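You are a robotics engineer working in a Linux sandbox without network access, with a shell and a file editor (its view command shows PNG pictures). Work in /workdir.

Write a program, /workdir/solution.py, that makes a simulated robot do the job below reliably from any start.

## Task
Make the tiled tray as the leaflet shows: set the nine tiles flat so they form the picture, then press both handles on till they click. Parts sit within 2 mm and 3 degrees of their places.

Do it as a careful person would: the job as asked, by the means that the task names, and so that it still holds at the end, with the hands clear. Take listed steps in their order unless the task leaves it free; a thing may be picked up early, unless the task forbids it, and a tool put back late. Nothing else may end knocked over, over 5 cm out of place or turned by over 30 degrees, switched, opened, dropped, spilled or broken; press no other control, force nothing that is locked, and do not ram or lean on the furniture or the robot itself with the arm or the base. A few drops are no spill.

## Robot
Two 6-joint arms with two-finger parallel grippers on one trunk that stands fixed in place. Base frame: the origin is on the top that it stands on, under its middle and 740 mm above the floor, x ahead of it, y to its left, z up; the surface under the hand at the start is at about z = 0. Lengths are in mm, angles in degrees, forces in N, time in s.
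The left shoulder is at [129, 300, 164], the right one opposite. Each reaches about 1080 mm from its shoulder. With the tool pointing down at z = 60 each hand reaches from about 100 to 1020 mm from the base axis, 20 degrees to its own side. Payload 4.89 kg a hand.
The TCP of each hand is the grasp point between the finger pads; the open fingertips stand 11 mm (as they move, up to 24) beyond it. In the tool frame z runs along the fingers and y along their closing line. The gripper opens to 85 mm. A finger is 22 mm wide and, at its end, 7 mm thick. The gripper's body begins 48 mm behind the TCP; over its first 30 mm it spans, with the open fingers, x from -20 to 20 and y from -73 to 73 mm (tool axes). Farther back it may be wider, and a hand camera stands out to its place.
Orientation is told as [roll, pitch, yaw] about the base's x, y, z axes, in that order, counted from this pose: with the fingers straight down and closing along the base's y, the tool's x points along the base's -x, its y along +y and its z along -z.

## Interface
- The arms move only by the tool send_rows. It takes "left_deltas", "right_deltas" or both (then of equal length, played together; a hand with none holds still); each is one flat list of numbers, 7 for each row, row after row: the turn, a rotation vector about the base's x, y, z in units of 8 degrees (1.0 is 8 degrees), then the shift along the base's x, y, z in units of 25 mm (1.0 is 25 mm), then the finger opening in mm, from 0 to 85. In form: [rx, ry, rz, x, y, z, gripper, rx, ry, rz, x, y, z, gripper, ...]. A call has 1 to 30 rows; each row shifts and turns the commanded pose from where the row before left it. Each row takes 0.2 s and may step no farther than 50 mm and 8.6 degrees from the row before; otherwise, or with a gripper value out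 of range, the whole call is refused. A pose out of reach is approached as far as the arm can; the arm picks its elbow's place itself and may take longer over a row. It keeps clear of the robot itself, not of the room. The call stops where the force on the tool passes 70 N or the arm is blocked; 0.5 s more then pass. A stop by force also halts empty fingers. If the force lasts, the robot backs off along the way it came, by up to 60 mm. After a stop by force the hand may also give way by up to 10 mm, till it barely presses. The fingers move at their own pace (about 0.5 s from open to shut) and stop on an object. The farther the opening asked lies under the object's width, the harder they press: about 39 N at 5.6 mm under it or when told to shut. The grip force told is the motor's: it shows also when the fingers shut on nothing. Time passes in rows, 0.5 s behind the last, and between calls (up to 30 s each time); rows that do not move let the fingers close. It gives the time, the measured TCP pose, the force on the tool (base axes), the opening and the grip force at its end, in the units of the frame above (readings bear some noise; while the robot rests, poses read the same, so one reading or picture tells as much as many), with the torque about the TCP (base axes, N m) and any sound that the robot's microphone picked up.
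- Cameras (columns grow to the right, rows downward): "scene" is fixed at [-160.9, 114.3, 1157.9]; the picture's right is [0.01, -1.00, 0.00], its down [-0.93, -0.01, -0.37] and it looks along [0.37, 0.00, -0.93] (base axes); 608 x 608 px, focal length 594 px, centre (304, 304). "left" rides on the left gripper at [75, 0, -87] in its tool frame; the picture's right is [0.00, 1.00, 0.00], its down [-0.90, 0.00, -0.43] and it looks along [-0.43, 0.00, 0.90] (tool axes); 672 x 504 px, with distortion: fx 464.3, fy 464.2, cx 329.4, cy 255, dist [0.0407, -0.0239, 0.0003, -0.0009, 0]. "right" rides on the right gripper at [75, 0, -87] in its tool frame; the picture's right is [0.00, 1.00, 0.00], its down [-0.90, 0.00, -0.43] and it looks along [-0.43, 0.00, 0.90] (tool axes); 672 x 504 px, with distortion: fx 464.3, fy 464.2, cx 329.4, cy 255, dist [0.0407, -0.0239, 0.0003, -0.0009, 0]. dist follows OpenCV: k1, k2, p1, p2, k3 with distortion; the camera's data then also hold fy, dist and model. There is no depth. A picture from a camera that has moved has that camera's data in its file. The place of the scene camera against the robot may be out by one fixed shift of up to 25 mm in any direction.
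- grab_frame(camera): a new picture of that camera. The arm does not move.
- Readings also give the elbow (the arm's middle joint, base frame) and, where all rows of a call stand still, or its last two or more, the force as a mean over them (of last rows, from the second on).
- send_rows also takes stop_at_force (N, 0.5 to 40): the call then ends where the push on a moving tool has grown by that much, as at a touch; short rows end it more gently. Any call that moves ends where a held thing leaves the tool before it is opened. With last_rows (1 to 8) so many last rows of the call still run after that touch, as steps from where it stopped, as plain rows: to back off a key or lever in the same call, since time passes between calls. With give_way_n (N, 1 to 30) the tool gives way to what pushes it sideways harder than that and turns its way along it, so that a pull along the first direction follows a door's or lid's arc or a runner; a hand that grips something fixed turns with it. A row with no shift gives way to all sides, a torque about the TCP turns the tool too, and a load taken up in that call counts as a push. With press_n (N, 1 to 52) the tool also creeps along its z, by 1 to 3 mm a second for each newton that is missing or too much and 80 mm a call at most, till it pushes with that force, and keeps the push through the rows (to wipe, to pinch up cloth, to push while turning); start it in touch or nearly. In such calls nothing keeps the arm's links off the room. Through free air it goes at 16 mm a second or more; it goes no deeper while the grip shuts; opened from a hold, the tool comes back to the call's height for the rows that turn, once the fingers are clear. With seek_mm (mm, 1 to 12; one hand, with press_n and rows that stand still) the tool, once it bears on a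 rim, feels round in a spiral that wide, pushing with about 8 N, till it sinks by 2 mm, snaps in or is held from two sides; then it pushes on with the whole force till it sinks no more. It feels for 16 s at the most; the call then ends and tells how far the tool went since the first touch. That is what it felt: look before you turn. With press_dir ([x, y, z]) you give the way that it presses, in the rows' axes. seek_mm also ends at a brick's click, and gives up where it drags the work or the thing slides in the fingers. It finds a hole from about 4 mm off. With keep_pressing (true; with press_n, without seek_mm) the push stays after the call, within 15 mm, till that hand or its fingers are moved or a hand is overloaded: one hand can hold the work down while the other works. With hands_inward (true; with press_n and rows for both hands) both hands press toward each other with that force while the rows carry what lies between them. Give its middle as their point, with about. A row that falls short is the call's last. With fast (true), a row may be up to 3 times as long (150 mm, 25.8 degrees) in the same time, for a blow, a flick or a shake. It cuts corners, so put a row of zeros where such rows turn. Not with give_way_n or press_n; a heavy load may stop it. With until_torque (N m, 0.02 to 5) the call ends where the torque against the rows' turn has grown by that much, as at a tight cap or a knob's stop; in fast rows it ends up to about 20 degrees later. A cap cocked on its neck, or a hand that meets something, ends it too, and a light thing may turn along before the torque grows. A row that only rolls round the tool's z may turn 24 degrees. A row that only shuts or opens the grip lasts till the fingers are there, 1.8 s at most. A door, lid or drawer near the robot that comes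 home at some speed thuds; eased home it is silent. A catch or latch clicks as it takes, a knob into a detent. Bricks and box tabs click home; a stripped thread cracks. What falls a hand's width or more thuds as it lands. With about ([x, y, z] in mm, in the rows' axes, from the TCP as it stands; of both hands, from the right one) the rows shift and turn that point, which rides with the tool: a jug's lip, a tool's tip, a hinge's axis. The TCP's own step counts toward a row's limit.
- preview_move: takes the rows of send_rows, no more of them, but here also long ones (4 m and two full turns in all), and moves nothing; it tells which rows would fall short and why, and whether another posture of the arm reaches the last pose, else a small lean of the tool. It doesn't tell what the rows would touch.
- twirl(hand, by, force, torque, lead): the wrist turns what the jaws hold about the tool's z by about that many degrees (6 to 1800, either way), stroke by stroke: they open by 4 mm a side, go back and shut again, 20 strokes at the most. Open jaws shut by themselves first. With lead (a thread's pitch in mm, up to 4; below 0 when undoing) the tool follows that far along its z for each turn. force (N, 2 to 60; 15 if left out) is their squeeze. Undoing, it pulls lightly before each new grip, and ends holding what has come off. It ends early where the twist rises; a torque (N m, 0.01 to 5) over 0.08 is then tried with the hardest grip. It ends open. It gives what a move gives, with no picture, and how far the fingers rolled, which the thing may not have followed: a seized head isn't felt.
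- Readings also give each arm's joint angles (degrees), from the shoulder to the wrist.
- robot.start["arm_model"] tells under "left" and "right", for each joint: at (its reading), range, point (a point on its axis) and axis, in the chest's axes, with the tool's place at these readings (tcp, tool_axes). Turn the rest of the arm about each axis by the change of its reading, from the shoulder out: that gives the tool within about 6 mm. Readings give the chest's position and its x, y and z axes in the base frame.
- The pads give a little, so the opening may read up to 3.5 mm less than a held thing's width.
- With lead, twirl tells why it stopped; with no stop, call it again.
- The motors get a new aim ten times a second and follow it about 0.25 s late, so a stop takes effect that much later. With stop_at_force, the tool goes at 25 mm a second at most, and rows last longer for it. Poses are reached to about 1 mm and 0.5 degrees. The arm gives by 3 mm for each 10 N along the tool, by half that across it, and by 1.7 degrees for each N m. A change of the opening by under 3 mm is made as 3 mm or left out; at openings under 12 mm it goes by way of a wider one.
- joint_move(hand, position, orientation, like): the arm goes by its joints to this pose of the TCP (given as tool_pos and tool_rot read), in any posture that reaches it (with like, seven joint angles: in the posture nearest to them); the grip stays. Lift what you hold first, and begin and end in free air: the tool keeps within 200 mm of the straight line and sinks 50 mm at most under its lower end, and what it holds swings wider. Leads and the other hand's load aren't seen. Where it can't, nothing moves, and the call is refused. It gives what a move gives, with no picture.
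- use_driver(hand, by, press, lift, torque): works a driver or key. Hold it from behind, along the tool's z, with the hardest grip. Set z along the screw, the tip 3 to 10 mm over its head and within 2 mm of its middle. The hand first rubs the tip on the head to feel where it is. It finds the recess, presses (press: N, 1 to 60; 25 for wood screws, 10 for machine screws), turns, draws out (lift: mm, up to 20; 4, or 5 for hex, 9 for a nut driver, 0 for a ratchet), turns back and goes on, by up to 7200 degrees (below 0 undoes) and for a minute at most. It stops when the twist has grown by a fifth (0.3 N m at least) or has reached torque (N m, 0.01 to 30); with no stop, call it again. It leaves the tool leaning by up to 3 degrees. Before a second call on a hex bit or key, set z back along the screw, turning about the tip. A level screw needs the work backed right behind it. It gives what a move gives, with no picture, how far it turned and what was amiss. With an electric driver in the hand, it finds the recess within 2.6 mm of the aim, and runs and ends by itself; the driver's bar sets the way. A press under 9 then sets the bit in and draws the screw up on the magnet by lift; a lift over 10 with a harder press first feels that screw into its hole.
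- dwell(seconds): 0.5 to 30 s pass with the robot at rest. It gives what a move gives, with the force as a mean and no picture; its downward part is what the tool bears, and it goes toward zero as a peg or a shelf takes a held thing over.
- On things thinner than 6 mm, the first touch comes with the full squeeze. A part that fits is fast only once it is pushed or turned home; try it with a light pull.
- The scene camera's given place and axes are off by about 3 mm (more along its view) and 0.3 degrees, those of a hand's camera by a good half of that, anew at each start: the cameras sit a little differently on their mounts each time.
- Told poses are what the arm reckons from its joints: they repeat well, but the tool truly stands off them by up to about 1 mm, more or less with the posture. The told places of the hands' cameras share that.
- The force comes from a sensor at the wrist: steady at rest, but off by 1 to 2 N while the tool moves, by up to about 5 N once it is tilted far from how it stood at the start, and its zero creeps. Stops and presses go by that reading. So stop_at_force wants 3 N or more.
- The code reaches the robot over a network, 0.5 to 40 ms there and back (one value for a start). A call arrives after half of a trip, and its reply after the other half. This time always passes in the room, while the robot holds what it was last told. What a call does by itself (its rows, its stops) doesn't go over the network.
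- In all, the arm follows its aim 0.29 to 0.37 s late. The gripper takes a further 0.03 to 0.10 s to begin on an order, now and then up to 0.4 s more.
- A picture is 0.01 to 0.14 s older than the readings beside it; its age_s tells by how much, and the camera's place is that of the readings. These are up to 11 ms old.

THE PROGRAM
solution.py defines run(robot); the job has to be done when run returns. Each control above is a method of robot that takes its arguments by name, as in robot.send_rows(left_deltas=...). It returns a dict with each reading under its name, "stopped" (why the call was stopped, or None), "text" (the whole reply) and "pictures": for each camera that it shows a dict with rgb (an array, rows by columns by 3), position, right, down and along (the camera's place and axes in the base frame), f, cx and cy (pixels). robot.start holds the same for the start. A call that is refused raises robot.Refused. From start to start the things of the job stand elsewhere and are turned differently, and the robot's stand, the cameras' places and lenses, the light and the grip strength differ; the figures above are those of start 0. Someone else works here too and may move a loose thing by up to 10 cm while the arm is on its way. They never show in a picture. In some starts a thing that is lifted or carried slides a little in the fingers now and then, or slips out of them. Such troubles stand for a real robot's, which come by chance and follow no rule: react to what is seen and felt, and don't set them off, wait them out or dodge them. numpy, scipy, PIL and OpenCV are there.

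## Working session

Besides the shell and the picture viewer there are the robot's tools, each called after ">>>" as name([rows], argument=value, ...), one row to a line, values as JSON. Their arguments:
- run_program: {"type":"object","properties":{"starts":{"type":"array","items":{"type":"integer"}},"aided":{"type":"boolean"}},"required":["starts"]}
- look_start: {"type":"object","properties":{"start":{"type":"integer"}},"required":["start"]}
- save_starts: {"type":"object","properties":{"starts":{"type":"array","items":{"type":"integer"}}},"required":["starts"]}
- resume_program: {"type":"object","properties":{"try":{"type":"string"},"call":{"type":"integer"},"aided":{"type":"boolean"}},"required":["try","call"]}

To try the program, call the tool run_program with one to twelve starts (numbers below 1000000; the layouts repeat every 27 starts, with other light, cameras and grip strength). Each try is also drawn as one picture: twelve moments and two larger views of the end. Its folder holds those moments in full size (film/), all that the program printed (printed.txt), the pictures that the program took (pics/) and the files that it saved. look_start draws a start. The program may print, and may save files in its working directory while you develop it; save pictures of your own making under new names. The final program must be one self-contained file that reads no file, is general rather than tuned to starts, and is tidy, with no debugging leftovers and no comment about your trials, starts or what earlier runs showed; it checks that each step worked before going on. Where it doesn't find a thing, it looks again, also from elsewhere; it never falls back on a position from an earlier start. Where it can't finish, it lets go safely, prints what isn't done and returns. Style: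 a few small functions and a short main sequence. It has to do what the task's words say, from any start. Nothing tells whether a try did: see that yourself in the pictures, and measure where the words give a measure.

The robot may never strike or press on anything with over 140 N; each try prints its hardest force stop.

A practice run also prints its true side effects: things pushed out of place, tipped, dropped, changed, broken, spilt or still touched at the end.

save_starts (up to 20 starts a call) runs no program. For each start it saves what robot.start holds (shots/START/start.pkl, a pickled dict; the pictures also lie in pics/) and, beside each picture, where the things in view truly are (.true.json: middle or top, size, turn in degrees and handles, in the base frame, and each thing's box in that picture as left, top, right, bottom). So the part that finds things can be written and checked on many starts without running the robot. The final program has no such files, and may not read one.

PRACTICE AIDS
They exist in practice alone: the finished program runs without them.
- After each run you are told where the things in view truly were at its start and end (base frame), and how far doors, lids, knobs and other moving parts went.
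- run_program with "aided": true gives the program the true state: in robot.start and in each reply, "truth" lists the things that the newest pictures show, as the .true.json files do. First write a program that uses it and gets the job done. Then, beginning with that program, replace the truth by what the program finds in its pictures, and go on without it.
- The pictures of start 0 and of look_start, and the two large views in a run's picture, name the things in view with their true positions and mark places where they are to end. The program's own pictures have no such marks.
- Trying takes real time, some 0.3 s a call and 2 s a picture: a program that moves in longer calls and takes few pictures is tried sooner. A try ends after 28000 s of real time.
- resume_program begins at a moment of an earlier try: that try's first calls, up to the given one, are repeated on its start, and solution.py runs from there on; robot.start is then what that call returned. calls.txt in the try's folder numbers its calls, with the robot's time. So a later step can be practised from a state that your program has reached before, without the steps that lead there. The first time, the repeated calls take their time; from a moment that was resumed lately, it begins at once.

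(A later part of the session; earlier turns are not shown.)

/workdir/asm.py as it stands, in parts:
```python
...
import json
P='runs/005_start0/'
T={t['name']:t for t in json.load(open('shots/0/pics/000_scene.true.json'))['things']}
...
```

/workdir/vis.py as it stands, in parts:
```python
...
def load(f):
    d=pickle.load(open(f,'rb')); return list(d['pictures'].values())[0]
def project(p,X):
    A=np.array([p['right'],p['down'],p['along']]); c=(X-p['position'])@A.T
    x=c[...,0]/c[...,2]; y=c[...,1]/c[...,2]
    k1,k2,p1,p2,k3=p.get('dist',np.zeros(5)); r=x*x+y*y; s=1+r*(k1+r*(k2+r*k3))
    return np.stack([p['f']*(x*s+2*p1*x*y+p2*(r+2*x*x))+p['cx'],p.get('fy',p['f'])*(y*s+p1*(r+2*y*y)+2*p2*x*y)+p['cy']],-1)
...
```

View /workdir/pics/a.png

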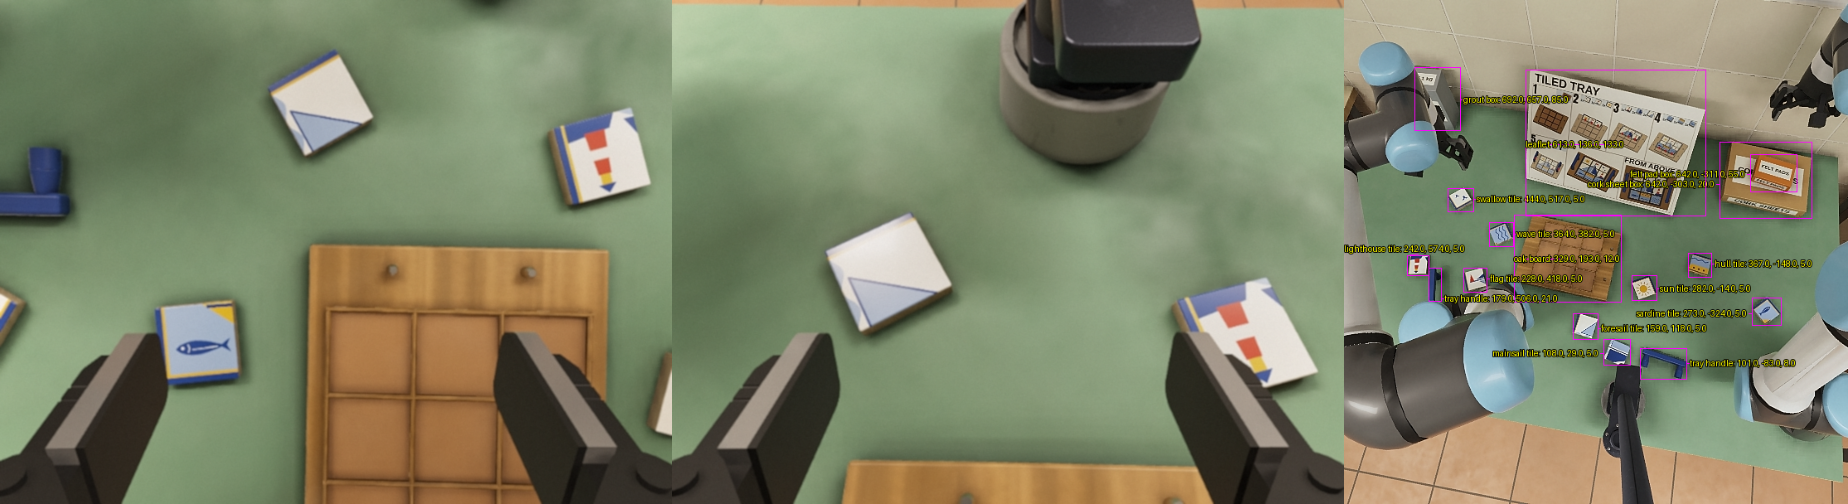

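```bash
mkdir -p /workdir/src; cd /workdir; cat > src/a_head.py <<'E'
"""Make the tiled tray: set the nine picture tiles into the board, then press on both handles.

Lengths are in mm and angles in degrees.  Things have 4 x 4 frames in the robot's base frame.
A hand pose is [x, y, z, yaw, pitch]: the fingers' closing line always stays level.
"""
import itertools

import cv2
import numpy as np
from scipy.spatial.transform import Rotation

# The parts.  A tile's frame is the middle of its face, with x to the picture's right.  The
# board's is the middle of its underside, with x along it.  A handle's lies midway between its
# feet, with x along the bar and z up the posts.
TILE, TILE_HEIGHT, PITCH = 50.0, 10.0, 54.5
BOARD, BOARD_TOP, RIB_TOP = np.array([244.0, 188.0]), 14.0, 18.0
PEG_X, PEG_TOP = 107.0, 24.0
POST_X, POST_RADIUS, BAR, HANDLE_HEIGHT = 42.0, 9.0, np.array([108.0, 14.0, 13.0]), 42.0

# Column and row of each tile, in the order of the leaflet's steps.
CELLS = {"flag": (0, 1), "sun": (-1, 1), "swallow": (1, 1),
         "mainsail": (0, 0), "foresail": (-1, 0), "lighthouse": (1, 0),
         "hull": (0, -1), "sardine": (-1, -1), "wave": (1, -1)}

TABLE_COLOUR = np.array([112.0, 138.0, 106.0])


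# ---------------------------------------------------------------- frames and fitting

def frame(x=0.0, y=0.0, z=0.0, yaw=0.0, pitch=0.0, roll=0.0):
    result = np.eye(4)
    result[:3, :3] = Rotation.from_euler("xyz", [roll, pitch, yaw], degrees=True).as_matrix()
    result[:3, 3] = x, y, z
    return result


def apply(place, points):
    return np.asarray(points, float) @ place[:3, :3].T + place[:3, 3]


def wrap(angle):
    return (angle + 180) % 360 - 180


def yaw_of(place):
    return np.degrees(np.arctan2(place[1, 0], place[0, 0]))


def tilt_of(place):
    return np.degrees(np.arccos(np.clip(place[2, 2], -1, 1)))


def apart(a, b):
    """Level distance between two frames."""
    return np.linalg.norm(a[:2, 3] - b[:2, 3])


def corners(low, high):
    return np.array(list(itertools.product(*zip(low, high))), float)


def grid(xs, ys, z=0.0):
    x, y = np.meshgrid(xs, ys)
    return np.stack([x, y, np.full(x.shape, z)], -1)


def nudged(place, step):
    """A frame shifted and turned about its own origin: x, y, z, yaw, pitch, roll in base axes."""
    result = frame(0, 0, 0, *step[3:]) @ place
    result[:3, 3] = place[:3, 3] + step[:3]
    return result


FLAT, FREE = [0, 1, 3], [0, 1, 2, 3, 4, 5]


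def solve(residuals, count, probe=0.2, rounds=8):
    """Gauss-Newton from zero for `count` unknowns."""
    x = np.zeros(count)
    for _ in range(rounds):
        slopes = np.stack([residuals(x + d) - residuals(x - d) for d in np.eye(count) * probe], 1)
        step = np.linalg.lstsq(slopes / (2 * probe), -residuals(x), rcond=1e-4)[0]
        x += np.clip(step, -5, 5)
        if np.abs(step).max() < probe / 8:
            break
    return x


def refine(place, residuals, axes, probe=0.2):
    """The frame near `place`, moved only along `axes`, with the least squared residuals."""
    spread = np.eye(6)[axes]
    return nudged(place, solve(lambda x: residuals(nudged(place, x @ spread)), len(axes), probe) @ spread)


def blur(image, sigma):
    return cv2.GaussianBlur(image, (0, 0), sigma)


def fill_hull(image, pixels, value):
    points = np.round(np.clip(pixels, -9000, 9000) * 16).astype(np.int32)
    cv2.fillConvexPoly(image, cv2.convexHull(points), value, shift=4)


E
cat > src/b_vision.py <<'E'
# ---------------------------------------------------------------- pictures

def tip_length(opening):
    """How far the fingertips stand beyond the TCP."""
    return np.interp(opening, [0, 18, 35, 50, 60, 70, 85], [23.8, 24.0, 22.9, 20.8, 18.8, 16.3, 11.0])


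def finger_boxes(opening):
    """One finger as boxes in the tool frame, each as its low and its high corner."""
    tip, pad = tip_length(opening), opening / 2
    return [((-11, pad, tip - 40), (11, pad + 7, tip)),
            ((-11, pad, tip - 40), (11, pad + 15, tip - 14)),
            ((-19, pad, tip - 70), (19, pad + 30, tip - 38))]


class View:
    """A picture from a hand camera, with its colours scaled so that the table looks standard."""

    def __init__(self, picture, tool, opening, mounting):
        self.told = np.eye(4)
        axes = np.array([picture["right"], picture["down"], picture["along"]]).T
        self.told[:3, :3] = Rotation.from_matrix(axes).as_matrix()
        self.told[:3, 3] = picture["position"]
        self.camera = self.told @ mounting
        self.focal = np.array([picture["f"], picture.get("fy", picture["f"])])
        self.centre = np.array([picture["cx"], picture["cy"]])
        self.dist = np.array(picture.get("dist", np.zeros(5)), float)
        self.rgb = picture["rgb"].astype(np.float32)
        red, green, blue = cv2.split(blur(self.rgb, 1))
        table = (green > 1.04 * red) & (green > 1.1 * blue) & (green > 50)
        if table.mean() > 0.01:
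            self.rgb *= TABLE_COLOUR / np.median(self.rgb[table], 0)
        red, green, blue = cv2.split(blur(self.rgb, 0.8))
        self.green = np.float32((red < 0.93 * green) & (blue < 0.91 * green) & (green > 35))
        self.wood = np.float32((red > 1.08 * green) & (green > 1.12 * blue) & (green > 35))
        self.blue = np.clip((blue - np.maximum(red, green)) / (blue + 15) / 0.16 - 0.6, 0, 1)
        self.open = np.ones_like(self.green)
        for box, side in itertools.product(finger_boxes(opening), (1, -1)):
            self.hide(apply(tool, corners(*box) * [1, side, 1]))

    def project(self, points):
        local = (points - self.camera[:3, 3]) @ self.camera[:3, :3]
        flat = np.clip(local[..., :2] / np.maximum(local[..., 2:], 1), -1.3, 1.3)
        x, y = flat[..., 0], flat[..., 1]
        k1, k2, p1, p2, k3 = self.dist
        r = x * x + y * y
        gain = 1 + r * (k1 + r * (k2 + r * k3))
        bent = [x * gain + 2 * p1 * x * y + p2 * (r + 2 * x * x), y * gain + 2 * p2 * x * y + p1 * (r + 2 * y * y)]
        return np.stack(bent, -1) * self.focal + self.centre

    def on_level(self, pixels, z, camera=None):
        """Where the rays through these pixels meet the height z."""
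        camera = self.camera if camera is None else camera
        flat = (np.reshape(pixels, (-1, 1, 2)) - self.centre) / self.focal
        flat = cv2.undistortPoints(flat, np.eye(3), self.dist)[:, 0]
        rays = np.c_[flat, np.ones(len(flat))] @ camera[:3, :3].T
        return camera[:3, 3] + rays * ((z - camera[2, 3]) / np.minimum(rays[:, 2], -0.05))[:, None]

    def sample(self, image, points):
        """The image's values at a grid of points in space; zero outside the picture."""
        return cv2.remap(image, np.float32(self.project(points)), None, cv2.INTER_LINEAR)

    def hide(self, points):
        """Mark what a convex body covers in the picture as not seen."""
        fill_hull(self.open, self.project(points), 0)

    def pixel_size(self, place):
        return np.linalg.norm(place[:3, 3] - self.camera[:3, 3]) / self.focal[0]


# The table as a map: rows run along y, columns along x.
MAP_STEP, MAP_ORIGIN = 2.0, np.array([-200.0, -900.0])
MAP_POINTS = grid(np.arange(MAP_ORIGIN[0], 860, MAP_STEP), np.arange(MAP_ORIGIN[1], 900, MAP_STEP))


def on_map(points):
    return (np.asarray(points)[..., :2] - MAP_ORIGIN) / MAP_STEP


# ---------------------------------------------------------------- finding tiles

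ART_SCALE, ART_HALF = 8, 85


def draw_picture():
    """The leaflet's picture over the whole board, x to the right and y downward from its middle."""
    white, sky, navy, yellow, red = (220, 212, 198), (160, 175, 198), (42, 66, 135), (220, 175, 40), (200, 62, 40)
    art = np.full((2 * ART_HALF * ART_SCALE,) * 2 + (3,), white, np.uint8)

    def shape(colour, points):
        pixels = (np.reshape(points, (-1, 2)) + ART_HALF) * ART_SCALE - 0.5
        cv2.fillPoly(art, [np.round(pixels * 16).astype(np.int32)], colour, shift=4)

    def stroke(colour, width, points):
        points = np.reshape(points, (-1, 2))
        along = np.gradient(points, axis=0)
        side = along[:, ::-1] * [1, -1] / np.linalg.norm(along, axis=1)[:, None] * width / 2
        shape(colour, np.r_[points + side, (points - side)[::-1]])

    def disc(colour, x, y, radius):
        turn = np.linspace(0, 2 * np.pi, 40)
        shape(colour, np.c_[x + radius * np.cos(turn), y + radius * np.sin(turn)])

    def wave(start, end, y, height, period, crest):
        x = np.linspace(start, end, 200)
        return np.c_[x, y - height * np.cos(2 * np.pi * (x - crest) / period)]

    shape(sky, np.r_[wave(-80, 80, 22.9, 2.3, 23.6, 6.2), [(80, 80), (-80, 80)]])
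    disc(yellow, -50.8, -50.8, 9.6)
    for turn in np.radians(np.arange(0, 360, 30)):
        stroke(yellow, 1.9, np.outer([12.2, 18.5], [np.cos(turn), np.sin(turn)]) - 50.8)
    shape(sky, [-8, -42.7, -58.7, 19.4, -8, 19.4])
    stroke(navy, 1.1, [-8, -42.7, -58.7, 19.4])
    stroke(navy, 1.1, [-58.7, 19.4, -8, 19.4])
    shape(navy, [-1.5, -49.1, 36.1, 19.3, -1.5, 19.3])
    stroke(navy, 1.9, [-4.7, -66.9, -4.7, 27])
    shape(red, [-4.7, -66.7, 16, -61.3, -4.7, -55.7])
    bird = np.array([(0, 0), (3, -4), (9.7, -3), (3, 0), (2, 8.8), (0, 4.8)])
    for x, y, size in (42.7, -59.7, 1), (57.2, -43.2, 0.76):
        shape(navy, np.r_[bird, bird[::-1] * [-1, 1]] * size + [x, y])
    shape(navy, [40.6, 27, 45.9, 16.3, 75, 12.9, 75, 27])
    for colour, top, bottom, narrow, wide in ((navy, -23.2, -17.6, 0, 5.7), (yellow, -17.6, -11.1, 3.2, 3.2),
                                              (red, -11.1, -1.7, 3.9, 4.8), (red, 5.1, 16.4, 5.4, 6.5)):
        shape(colour, [55.5 - narrow, top, 55.5 + narrow, top, 55.5 + wide, bottom, 55.5 - wide, bottom])
    shape(yellow, [-51.3, 27, 37.2, 27, 21, 48.8, -23.8, 48.8])
    stroke(navy, 1.9, [-45.8, 31.5, 32.8, 33.7])
    for x in -12.9, 0, 12.9:
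        disc(navy, x, 40.8, 2.2)
    fish = np.array([(-67.6, 0), (-64.5, 2.5), (-60, 4.2), (-55, 4.6), (-48, 3.5), (-38.5, 0.6), (-32.8, 4.6), (-35.2, 0)])
    shape(navy, np.r_[fish, fish[::-1] * [1, -1]] + [0, 57.1])
    disc(white, -63.5, 56.8, 1.2)
    stroke(white, 0.9, [-57.4, 58.1, -41, 57.6])
    stroke(white, 0.9, [-60, 54.2, -58.9, 57.1, -60, 60])
    for start, y in (36, 45.7), (27, 55.5), (-19.5, 65.2):
        stroke(navy, 1.3, wave(start, 71.9, y, 2, 18.6, 44.3))
    for colour, inner in (yellow, 73.3), (navy, 75.2):
        edge = round((ART_HALF - inner) * ART_SCALE)
        art[:edge] = art[-edge:] = art[:, :edge] = art[:, -edge:] = colour
    return blur(art.astype(np.float32), 1.5)


PICTURE = draw_picture()


def tile_face(name, points, art=PICTURE):
    """The colours of a tile's face at a grid of points in its own frame."""
    pixels = ((points[..., :2] + np.array(CELLS[name]) * PITCH) * [1, -1] + ART_HALF) * ART_SCALE - 0.5
    return cv2.remap(art, np.float32(pixels), None, cv2.INTER_LINEAR)


def fit_tile(view, name, place, axes):
    """Lay the tile's face over the picture.  Gives its frame and a score of up to 1."""
    steps = np.arange(-24, 24.1, 0.5)
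    points = grid(steps, steps)
    u, v = points[::2, ::2, 0].ravel() / 25, points[::2, ::2, 1].ravel() / 25
    face = blur(tile_face(name, points), max(0.3, 1.6 * view.pixel_size(place)))
    for sigma, free in (4, FLAT), (1.2, axes):
        seen = blur(view.sample(view.open, apply(place, points)), sigma)[::2, ::2].ravel() > 0.99
        if seen.mean() < 0.6:
            return place, 0.0
        model = blur(face, sigma)[::2, ::2].reshape(-1, 3)[seen]
        light = np.c_[np.ones_like(u), u, v, u * u, u * v, v * v][seen]
        shading = np.linalg.qr(light)[0]
        bases = [np.linalg.qr(np.c_[light, light[:, :3] * model[:, [c]]])[0] for c in range(3)]

        def colours(at):
            return blur(view.sample(view.rgb, apply(at, points)), sigma)[::2, ::2].reshape(-1, 3)[seen]

        def misfit(at):
            return np.concatenate([c - basis @ (basis.T @ c) for c, basis in zip(colours(at).T, bases)])

        place = refine(place, misfit, free)
    a, b = (c - shading @ (shading.T @ c) for c in (colours(place), model))
    return place, float((a * b).sum() / (np.linalg.norm(a) * np.linalg.norm(b) + 1e-6))


def unit_rows(patches):
    patches = (patches - patches.mean(1, keepdims=True)).reshape(len(patches), -1)
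    return patches / (np.linalg.norm(patches, axis=1, keepdims=True) + 1e-6)


DISC = np.array([(x, y) for x in range(-11, 12) for y in range(-11, 12) if x * x + y * y <= 130])
TURNS = np.arange(0, 360, 7.5)


def turned_faces():
    """Every tile's face in every turn, sampled on a disc of map cells."""
    art, disc = blur(PICTURE, 1.5 * ART_SCALE), np.c_[DISC * MAP_STEP, np.zeros(len(DISC))]
    points = np.array([apply(frame(yaw=-turn), disc) for turn in TURNS])
    return {name: unit_rows(tile_face(name, points, art)) for name in CELLS}


FACES = turned_faces()


def find_tiles(view, names, z=TILE_HEIGHT, axes=FLAT):
    """The named tiles that the view shows face up at about the height z: {name: (frame, score)}."""
    level = MAP_POINTS + [0, 0, z]
    colours = blur(view.sample(view.rgb, level), 0.6)
    solid = cv2.blur(view.sample(view.open * (1 - view.green), level), (19, 19)) > 0.93
    solid &= cv2.blur(view.sample(view.wood, level), (19, 19)) < 0.6
    solid &= (cv2.blur(colours[..., 2], (19, 19)) > 60) & (level[..., 0] < 640)
    rows, columns = np.nonzero(solid[12:-12, 12:-12])
    best = {}
    for i in range(0, len(rows), 4000):
        r, c = rows[i:i + 4000] + 12, columns[i:i + 4000] + 12
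        patches = unit_rows(colours[r[:, None] + DISC[:, 1], c[:, None] + DISC[:, 0]])
        for name in names:
            match = patches @ FACES[name].T
            k, turn = np.unravel_index(match.argmax(), match.shape)
            if match[k, turn] > 0.6:
                best.setdefault(name, []).append((match[k, turn], *level[r[k], c[k]], TURNS[turn]))
    found = {}
    for name, guesses in best.items():
        fits = [fit_tile(view, name, frame(*guess[1:]), axes) for guess in sorted(guesses)[-3:]]
        found[name] = max(fits, key=lambda fit: fit[1])
    return {name: fit for name, fit in found.items() if fit[1] > TILE_SCORE}


TILE_SCORE = 0.88


# ---------------------------------------------------------------- finding the board

def board_edges(view, place, reach):
    """Points of the board's top edge against the table: their pixels, and their edges' normals."""
    eye = apply(np.linalg.inv(place), view.camera[:3, 3])
    redness = view.rgb[..., 0] - view.rgb[..., 1]
    offsets = np.arange(-reach - 2, reach + 2.01, 0.2)
    pixels, normals = [np.zeros((0, 2))], [np.zeros((0, 3))]
    for normal in np.array([(1, 0, 0), (-1, 0, 0), (0, 1, 0), (0, -1, 0)]):
        along = normal[[1, 0, 2]]
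        depth, length = abs(normal[:2]) @ BOARD / 2, abs(along[:2]) @ BOARD / 2
        if eye @ normal > depth - 3:
            continue
        line = np.arange(-length + 6, length - 5, 1.0)[:, None] * along + normal * depth + [0, 0, BOARD_TOP]
        points = apply(place, line[:, None] + offsets[:, None] * normal)
        drop = -np.gradient(blur(view.sample(redness, points), 3), axis=1)
        green, wood, seen = (view.sample(mask, points) for mask in (view.green, view.wood, view.open))
        for i in range(0, len(line), 3):
            k = 10 + drop[i, 10:-10].argmax()
            near = slice(k - 10, k + 11)
            if green[i, k + 10] > 0.5 and wood[i, k - 10] > 0.5 and seen[i, near].min() > 0.99:
                weights = np.maximum(drop[i, near] - drop[i, k] / 3, 1e-9)
                pixels.append(view.project(weights @ points[i, near] / weights.sum())[None])
                normals.append(normal[None])
    return np.concatenate(pixels), np.concatenate(normals)


def edge_misfit(view, place, edges, camera=None):
    pixels, normals = edges
    points = apply(np.linalg.inv(place), view.on_level(pixels, BOARD_TOP, camera))
    return (points * normals).sum(1) - abs(normals[:, :2]) @ BOARD / 2


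def fit_board(view, place, reach=8):
    """The board's frame from its outline, with the edge points that agree with it."""
    for reach, tolerance in (reach, 3), (3, 1.5):
        edges = board_edges(view, place, reach)
        if len(edges[0]) < 12:
            break
        errors, start = np.zeros(len(edges[0])), place
        for _ in range(3):
            weights = 1 / np.sqrt(1 + (errors / (tolerance / 3)) ** 2)
            place = refine(place, lambda at: np.r_[weights * edge_misfit(view, at, edges),
                                                   0.2 * (at - start)[:2, 3]], FLAT)
            errors = edge_misfit(view, place, edges)
        edges = tuple(part[abs(errors) < tolerance] for part in edges)
    return place, edges


def find_board(wood, green):
    """Where the maps show a wooden rectangle of the board's size with table all round it."""
    wood, green = (cv2.resize(np.float32(mask), None, fx=0.5, fy=0.5, interpolation=cv2.INTER_AREA)
                   for mask in (wood, green))
    points, best = grid(np.arange(-180, 181, 2 * MAP_STEP), np.arange(-180, 181, 2 * MAP_STEP)), (0, None)
    for yaw in range(-180, 0, 3):
        outside = (abs(apply(frame(yaw=-yaw), points)[..., :2]) - BOARD / 2).max(-1)
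        rim, ring = np.float32((outside < 0) & (outside > -12)), np.float32((outside > 0) & (outside < 16))
        score = (cv2.filter2D(wood, -1, rim / rim.sum()) + cv2.filter2D(green, -1, ring / ring.sum())) / 2
        row, column = np.unravel_index(score.argmax(), score.shape)
        if score[row, column] > best[0]:
            best = score[row, column], frame(*MAP_POINTS[2 * row, 2 * column] + [1, 1, 0], yaw)
    return best[1] if best[0] > 0.7 else None


def pocket(board, name):
    """The frame of a tile that is seated in its pocket."""
    return board @ frame(*np.array(CELLS[name]) * PITCH, BOARD_TOP + TILE_HEIGHT)


def tile_body(place):
    return apply(place, corners((-TILE / 2, -TILE / 2, -TILE_HEIGHT), (TILE / 2, TILE / 2, 0)))


# ---------------------------------------------------------------- finding handles

def handle_parts():
    """The handle as convex bodies: its bar, and each post with its taper."""
    turn = np.linspace(0, 2 * np.pi, 24, endpoint=False)
    under = HANDLE_HEIGHT - BAR[2]
    inner = corners([*(1.5 - BAR[:2] / 2), under + 1.5], [*(BAR[:2] / 2 - 1.5), HANDLE_HEIGHT - 1.5])
    rounding = corners((-1, -1, -1), (1, 1, 1)) * 0.87
    bar = (inner[:, None] + np.r_[rounding, 1.5 * np.eye(3), -1.5 * np.eye(3)]).reshape(-1, 3)
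    post = np.concatenate([np.c_[radius * np.cos(turn), radius * np.sin(turn), np.full(24, z)]
                           for radius, z in ((POST_RADIUS, 0), (POST_RADIUS, 13.5), (6, under))])
    return [bar, post + [POST_X, 0, 0], post - [POST_X, 0, 0]]


HANDLE_PARTS = handle_parts()

# How a handle can rest on the table, about the middle of its outline.
RESTS = {"standing": frame(),
         "lying": frame(0, 0, 8.45, roll=94) @ frame(z=-HANDLE_HEIGHT / 2),
         "upside down": frame(z=HANDLE_HEIGHT, roll=180)}


def rest_of(place):
    return min(RESTS, key=lambda rest: abs(RESTS[rest][2, 2] - place[2, 2]))


def handle_body(place):
    return apply(place, np.concatenate(HANDLE_PARTS))


def fit_handle(view, place, axes, widths=(4.0, 1.2, 0.5)):
    """Lay the handle's outline over the blue in the picture.  Gives its frame and a score of up to 1."""
    size = view.pixel_size(place)
    for width in widths:
        pixels, sigma = view.project(handle_body(place)), max(width / size, 1)
        low = np.maximum(pixels.min(0) - 4 * sigma - 4, 0).astype(int)
        high = np.minimum(pixels.max(0) + 4 * sigma + 4, view.blue.shape[::-1]).astype(int)
        if (high - low).min() < 10:
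            return place, 0.0
        window = slice(low[1], high[1]), slice(low[0], high[0])

        def outline(at):
            fine = np.zeros((high - low)[::-1] * 3, np.uint8)
            for part in HANDLE_PARTS:
                fill_hull(fine, (view.project(apply(at, part)) - low) * 3 + 1, 255)
            return np.float32(cv2.resize(fine, tuple(high - low), interpolation=cv2.INTER_AREA)) / 255

        zone = view.open[window] * (blur(outline(place), sigma + 1) > 0.002)
        blue = cv2.morphologyEx(view.blue[window], cv2.MORPH_CLOSE, np.ones((3, 3)))
        skip = int(sigma)
        place = refine(place, lambda at: blur((outline(at) - blue) * zone, sigma)[::skip, ::skip].ravel(),
                       axes, probe=width / 2)
    model = outline(place)
    whole = (model * zone).sum() > 0.5 * model.sum() > 0
    return place, float(whole * (np.minimum(model, blue) * zone).sum() / ((np.maximum(model, blue) * zone).sum() + 1))


HANDLE_SCORE = 0.8


def find_handles(view):
    """The handles that the view shows whole and resting on the table: [(frame, score)]."""
    level = MAP_POINTS + [0, 0, 15]
    blue = np.uint8(view.sample(view.blue * view.open, level) > 0.5)
    found = []
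    for contour in cv2.findContours(blue, cv2.RETR_EXTERNAL, cv2.CHAIN_APPROX_NONE)[0]:
        centre, size, angle = cv2.minAreaRect(contour)
        if not (85 < max(size) * MAP_STEP < 170 and 8 < min(size) * MAP_STEP < 75):
            continue
        x, y = np.array(centre) * MAP_STEP + MAP_ORIGIN
        yaw = angle + (90 if size[1] > size[0] else 0)
        fits = [fit_handle(view, frame(x, y, 0, yaw + turn) @ RESTS[rest], FLAT)
                for rest, turn in (("standing", 0), ("lying", 0), ("lying", 180), ("upside down", 0))]
        found.append(max(fits, key=lambda fit: fit[1]))
    return [fit for fit in found if fit[1] > HANDLE_SCORE]


E
cat > dev.py <<'E'
import json,pickle,glob,os,time,sys
exec(open('/workdir/src/a_head.py').read()); exec(open('/workdir/src/b_vision.py').read())
CAM=np.eye(4); CAM[:3,:3]=np.array([[0,1,0],[-.9028,0,-.4301],[-.4301,0,.9028]]).T; CAM[:3,3]=[75,0,-87]
def mkview(p,opening=85,mount=np.eye(4)):
    T=np.eye(4); T[:3,:3]=np.array([p['right'],p['down'],p['along']]).T; T[:3,3]=p['position']
    return View(p,T@np.linalg.inv(CAM),opening,mount)
def pk(f): return list(pickle.load(open(f,'rb'))['pictures'].values())[0]
def png(f):
    p=json.load(open(f[:-4]+'.json')); p['rgb']=cv2.imread(f)[...,::-1]; return p
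def show(T): return np.round(np.r_[T[:3,3],Rotation.from_matrix(T[:3,:3]).as_euler('xyz',degrees=True)[::-1]],2)
np.set_printoptions(precision=2,suppress=True,linewidth=160)
LAY=pickle.load(open('/workdir/layouts.pkl','rb'))
E
cat > t1.py <<'E'
exec(open('dev.py').read())
P='runs/005_start0/'
T={t['name']:t for t in LAY[0]}
for n in CELLS:
    v=mkview(pk(P+n+'.pkl')); t0=time.time()
    f=find_tiles(v,CELLS); t1=time.time()-t0
    print(n,T[n+' tile']['centre'],T[n+' tile']['yaw'],[(k,show(a),round(s,3)) for k,(a,s) in f.items()],'%.2f'%t1)
    a,s=fit_tile(v,n,f[n][0],FREE); print('    free',show(a),round(s,3))
for n in ['hA','hB','hC','hD','hE']:
    v=mkview(pk(P+n+'.pkl')); t0=time.time()
    f=find_handles(v); print(n,[(show(a),round(s,3)) for a,s in f],time.time()-t0)
    a,s=fit_handle(v,f[0][0],FREE,(1.2,.5)); print('   free',show(a),s)
for n in ['bA','bB','bC','bD','bE']:
    v=mkview(pk(P+n+'.pkl')); t0=time.time()
    a,e=fit_board(v,frame(337,-23,0,179)); r=edge_misfit(v,a,e)
    print(n,show(a),len(r),[ (round(r[(e[1]==k).all(1)].mean(),2),round(r[(e[1]==k).all(1)].std(),2)) for k in np.unique(e[1],axis=0)],time.time()-t0)
v=mkview(pk(P+'bA.pkl')); L=MAP_POINTS+[0,0,14]; t0=time.time()
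print(show(find_board(v.sample(v.wood,L),v.sample(v.green,L))),time.time()-t0)
ims=[]
for n in ['bA','hD']:
    v=mkview(pk(P+n+'.pkl')); ims.append(np.uint8(np.clip(v.rgb[...,::-1]*(.6+.4*v.open[...,None])+(1-v.open[...,None])*[0,0,90],0,255)))
cv2.imwrite('pics/a.png',np.hstack(ims))
E
python3 t1.py
```

```text
flag [441.0, 246.0, 5.0] 43.0 [('flag', array([444.08, 245.59,  10.  ,  43.06,   0.  ,   0.  ]), 0.991)] 0.17
    free [444.14 245.57  11.18  43.06  -0.2   -1.06] 0.992
sun [260.0, -336.0, 5.0] -121.0 [('sun', array([ 262.2 , -337.  ,   10.  , -120.51,    0.  ,    0.  ]), 0.993)] 0.20
    free [ 262.13 -337.01   11.25 -120.52   -0.62   -0.48] 0.995
swallow [313.0, 134.0, 5.0] 76.0 [('swallow', array([315.77, 134.  ,  10.  ,  75.87,   0.  ,   0.  ]), 0.991)] 0.19
    free [315.75 133.93  10.56  75.78  -0.96  -0.99] 0.991
mainsail [147.0, 169.0, 5.0] 3.0 [('mainsail', array([149.75, 168.02,  10.  ,   2.68,   0.  ,   0.  ]), 0.996)] 0.20
    free [149.77 167.82   9.06   2.65   0.45   2.23] 0.997
foresail [122.0, -108.0, 5.0] 29.0 [('foresail', array([ 124.77, -108.89,   10.  ,   29.29,    0.  ,    0.  ]), 0.989)] 0.28
    free [ 124.8  -108.92    9.91   29.24    0.92    0.79] 0.989
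lighthouse [157.0, 70.0, 5.0] -75.0 [('lighthouse', array([160.  ,  69.44,  10.  , -75.21,   0.  ,   0.  ]), 0.993)] 0.27
    free [160.01  69.43  11.31 -75.21   2.65   0.34] 0.995
hull [264.0, -478.0, 5.0] -86.0 [('hull', array([ 266.55, -477.91,   10.  ,  -85.7 ,    0.  ,    0.  ]), 0.987)] 0.12
    free [ 266.34 -477.9    11.14  -85.63    0.48    4.73] 0.993
sardine [277.0, -188.0, 5.0] 95.0 [('sardine', array([ 279.3 , -188.73,   10.  ,   95.8 ,    0.  ,    0.  ]), 0.99)] 0.20
    free [ 279.29 -188.79   10.56   95.78   -2.29   -0.03] 0.992
wave [267.0, 440.0, 5.0] -18.0 [('wave', array([267.09, 442.39,  10.  , -18.42,   0.  ,   0.  ]), 0.971)] 0.14
    free [267.31 442.14   7.06 -18.43   0.86   0.88] 0.991
hA [(array([313.62, 325.01,   9.91,  23.93,   0.  ,  94.  ]), 0.894)] 0.786731481552124
   free [313.84 324.87   6.02  23.92   0.32  93.12] 0.9346920847892761
hB [(array([315.28, 324.14,   9.91,  23.9 ,   0.  ,  94.  ]), 0.893)] 0.535041332244873
   free [315.38 323.93   6.11  23.95  -0.29  93.85] 0.9357944130897522
hC [(array([315.83, 323.77,   9.91,  23.81,   0.  ,  94.  ]), 0.896)] 0.5619966983795166
   free [316.94 321.53   7.28  23.77   0.18  95.62] 0.942557156085968
hD [(array([313.43, 325.02,   9.91,  24.07,   0.  ,  94.  ]), 0.902)] 0.48468756675720215
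   free [314.95 325.43   3.97  23.99  -2.2   91.74] 0.9532961845397949
hE [(array([313.38, 321.21,   9.91,  23.78,   0.  ,  94.  ]), 0.898)] 0.6340746879577637
   free [311.79 321.14   6.14  24.21   2.49  99.58] 0.9364882707595825
bA [339.79 -24.06   0.   179.07   0.     0.  ] 235 [(np.float64(-0.01), np.float64(0.06)), (np.float64(-0.1), np.float64(0.06)), (np.float64(-0.11), np.float64(0.04)), (np.float64(-0.01), np.float64(0.06))] 0.04226517677307129
bB [338.24 -22.54   0.   179.14   0.     0.  ] 233 [(np.float64(-0.1), np.float64(0.07)), (np.float64(-0.16), np.float64(0.04)), (np.float64(-0.13), np.float64(0.04)), (np.float64(-0.1), np.float64(0.05))] 0.04099893569946289
bC [339.13 -25.61   0.   179.07   0.     0.  ] 239 [(np.float64(-0.07), np.float64(0.11)), (np.float64(-0.12), np.float64(0.03)), (np.float64(-0.15), np.float64(0.03)), (np.float64(-0.04), np.float64(0.06))] 0.04357504844665527
bD [339.46 -23.69   0.   179.09   0.     0.  ] 93 [(np.float64(-0.13), np.float64(0.02)), (np.float64(-0.13), np.float64(0.02)), (np.float64(0.0), np.float64(0.03))] 0.03355574607849121
bE [337.71 -22.1    0.   179.05   0.     0.  ] 94 [(np.float64(0.01), np.float64(0.17)), (np.float64(-0.0), np.float64(0.05))] 0.026522397994995117
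[ 341.  -23.    0. -180.    0.    0.] 0.6614949703216553
```

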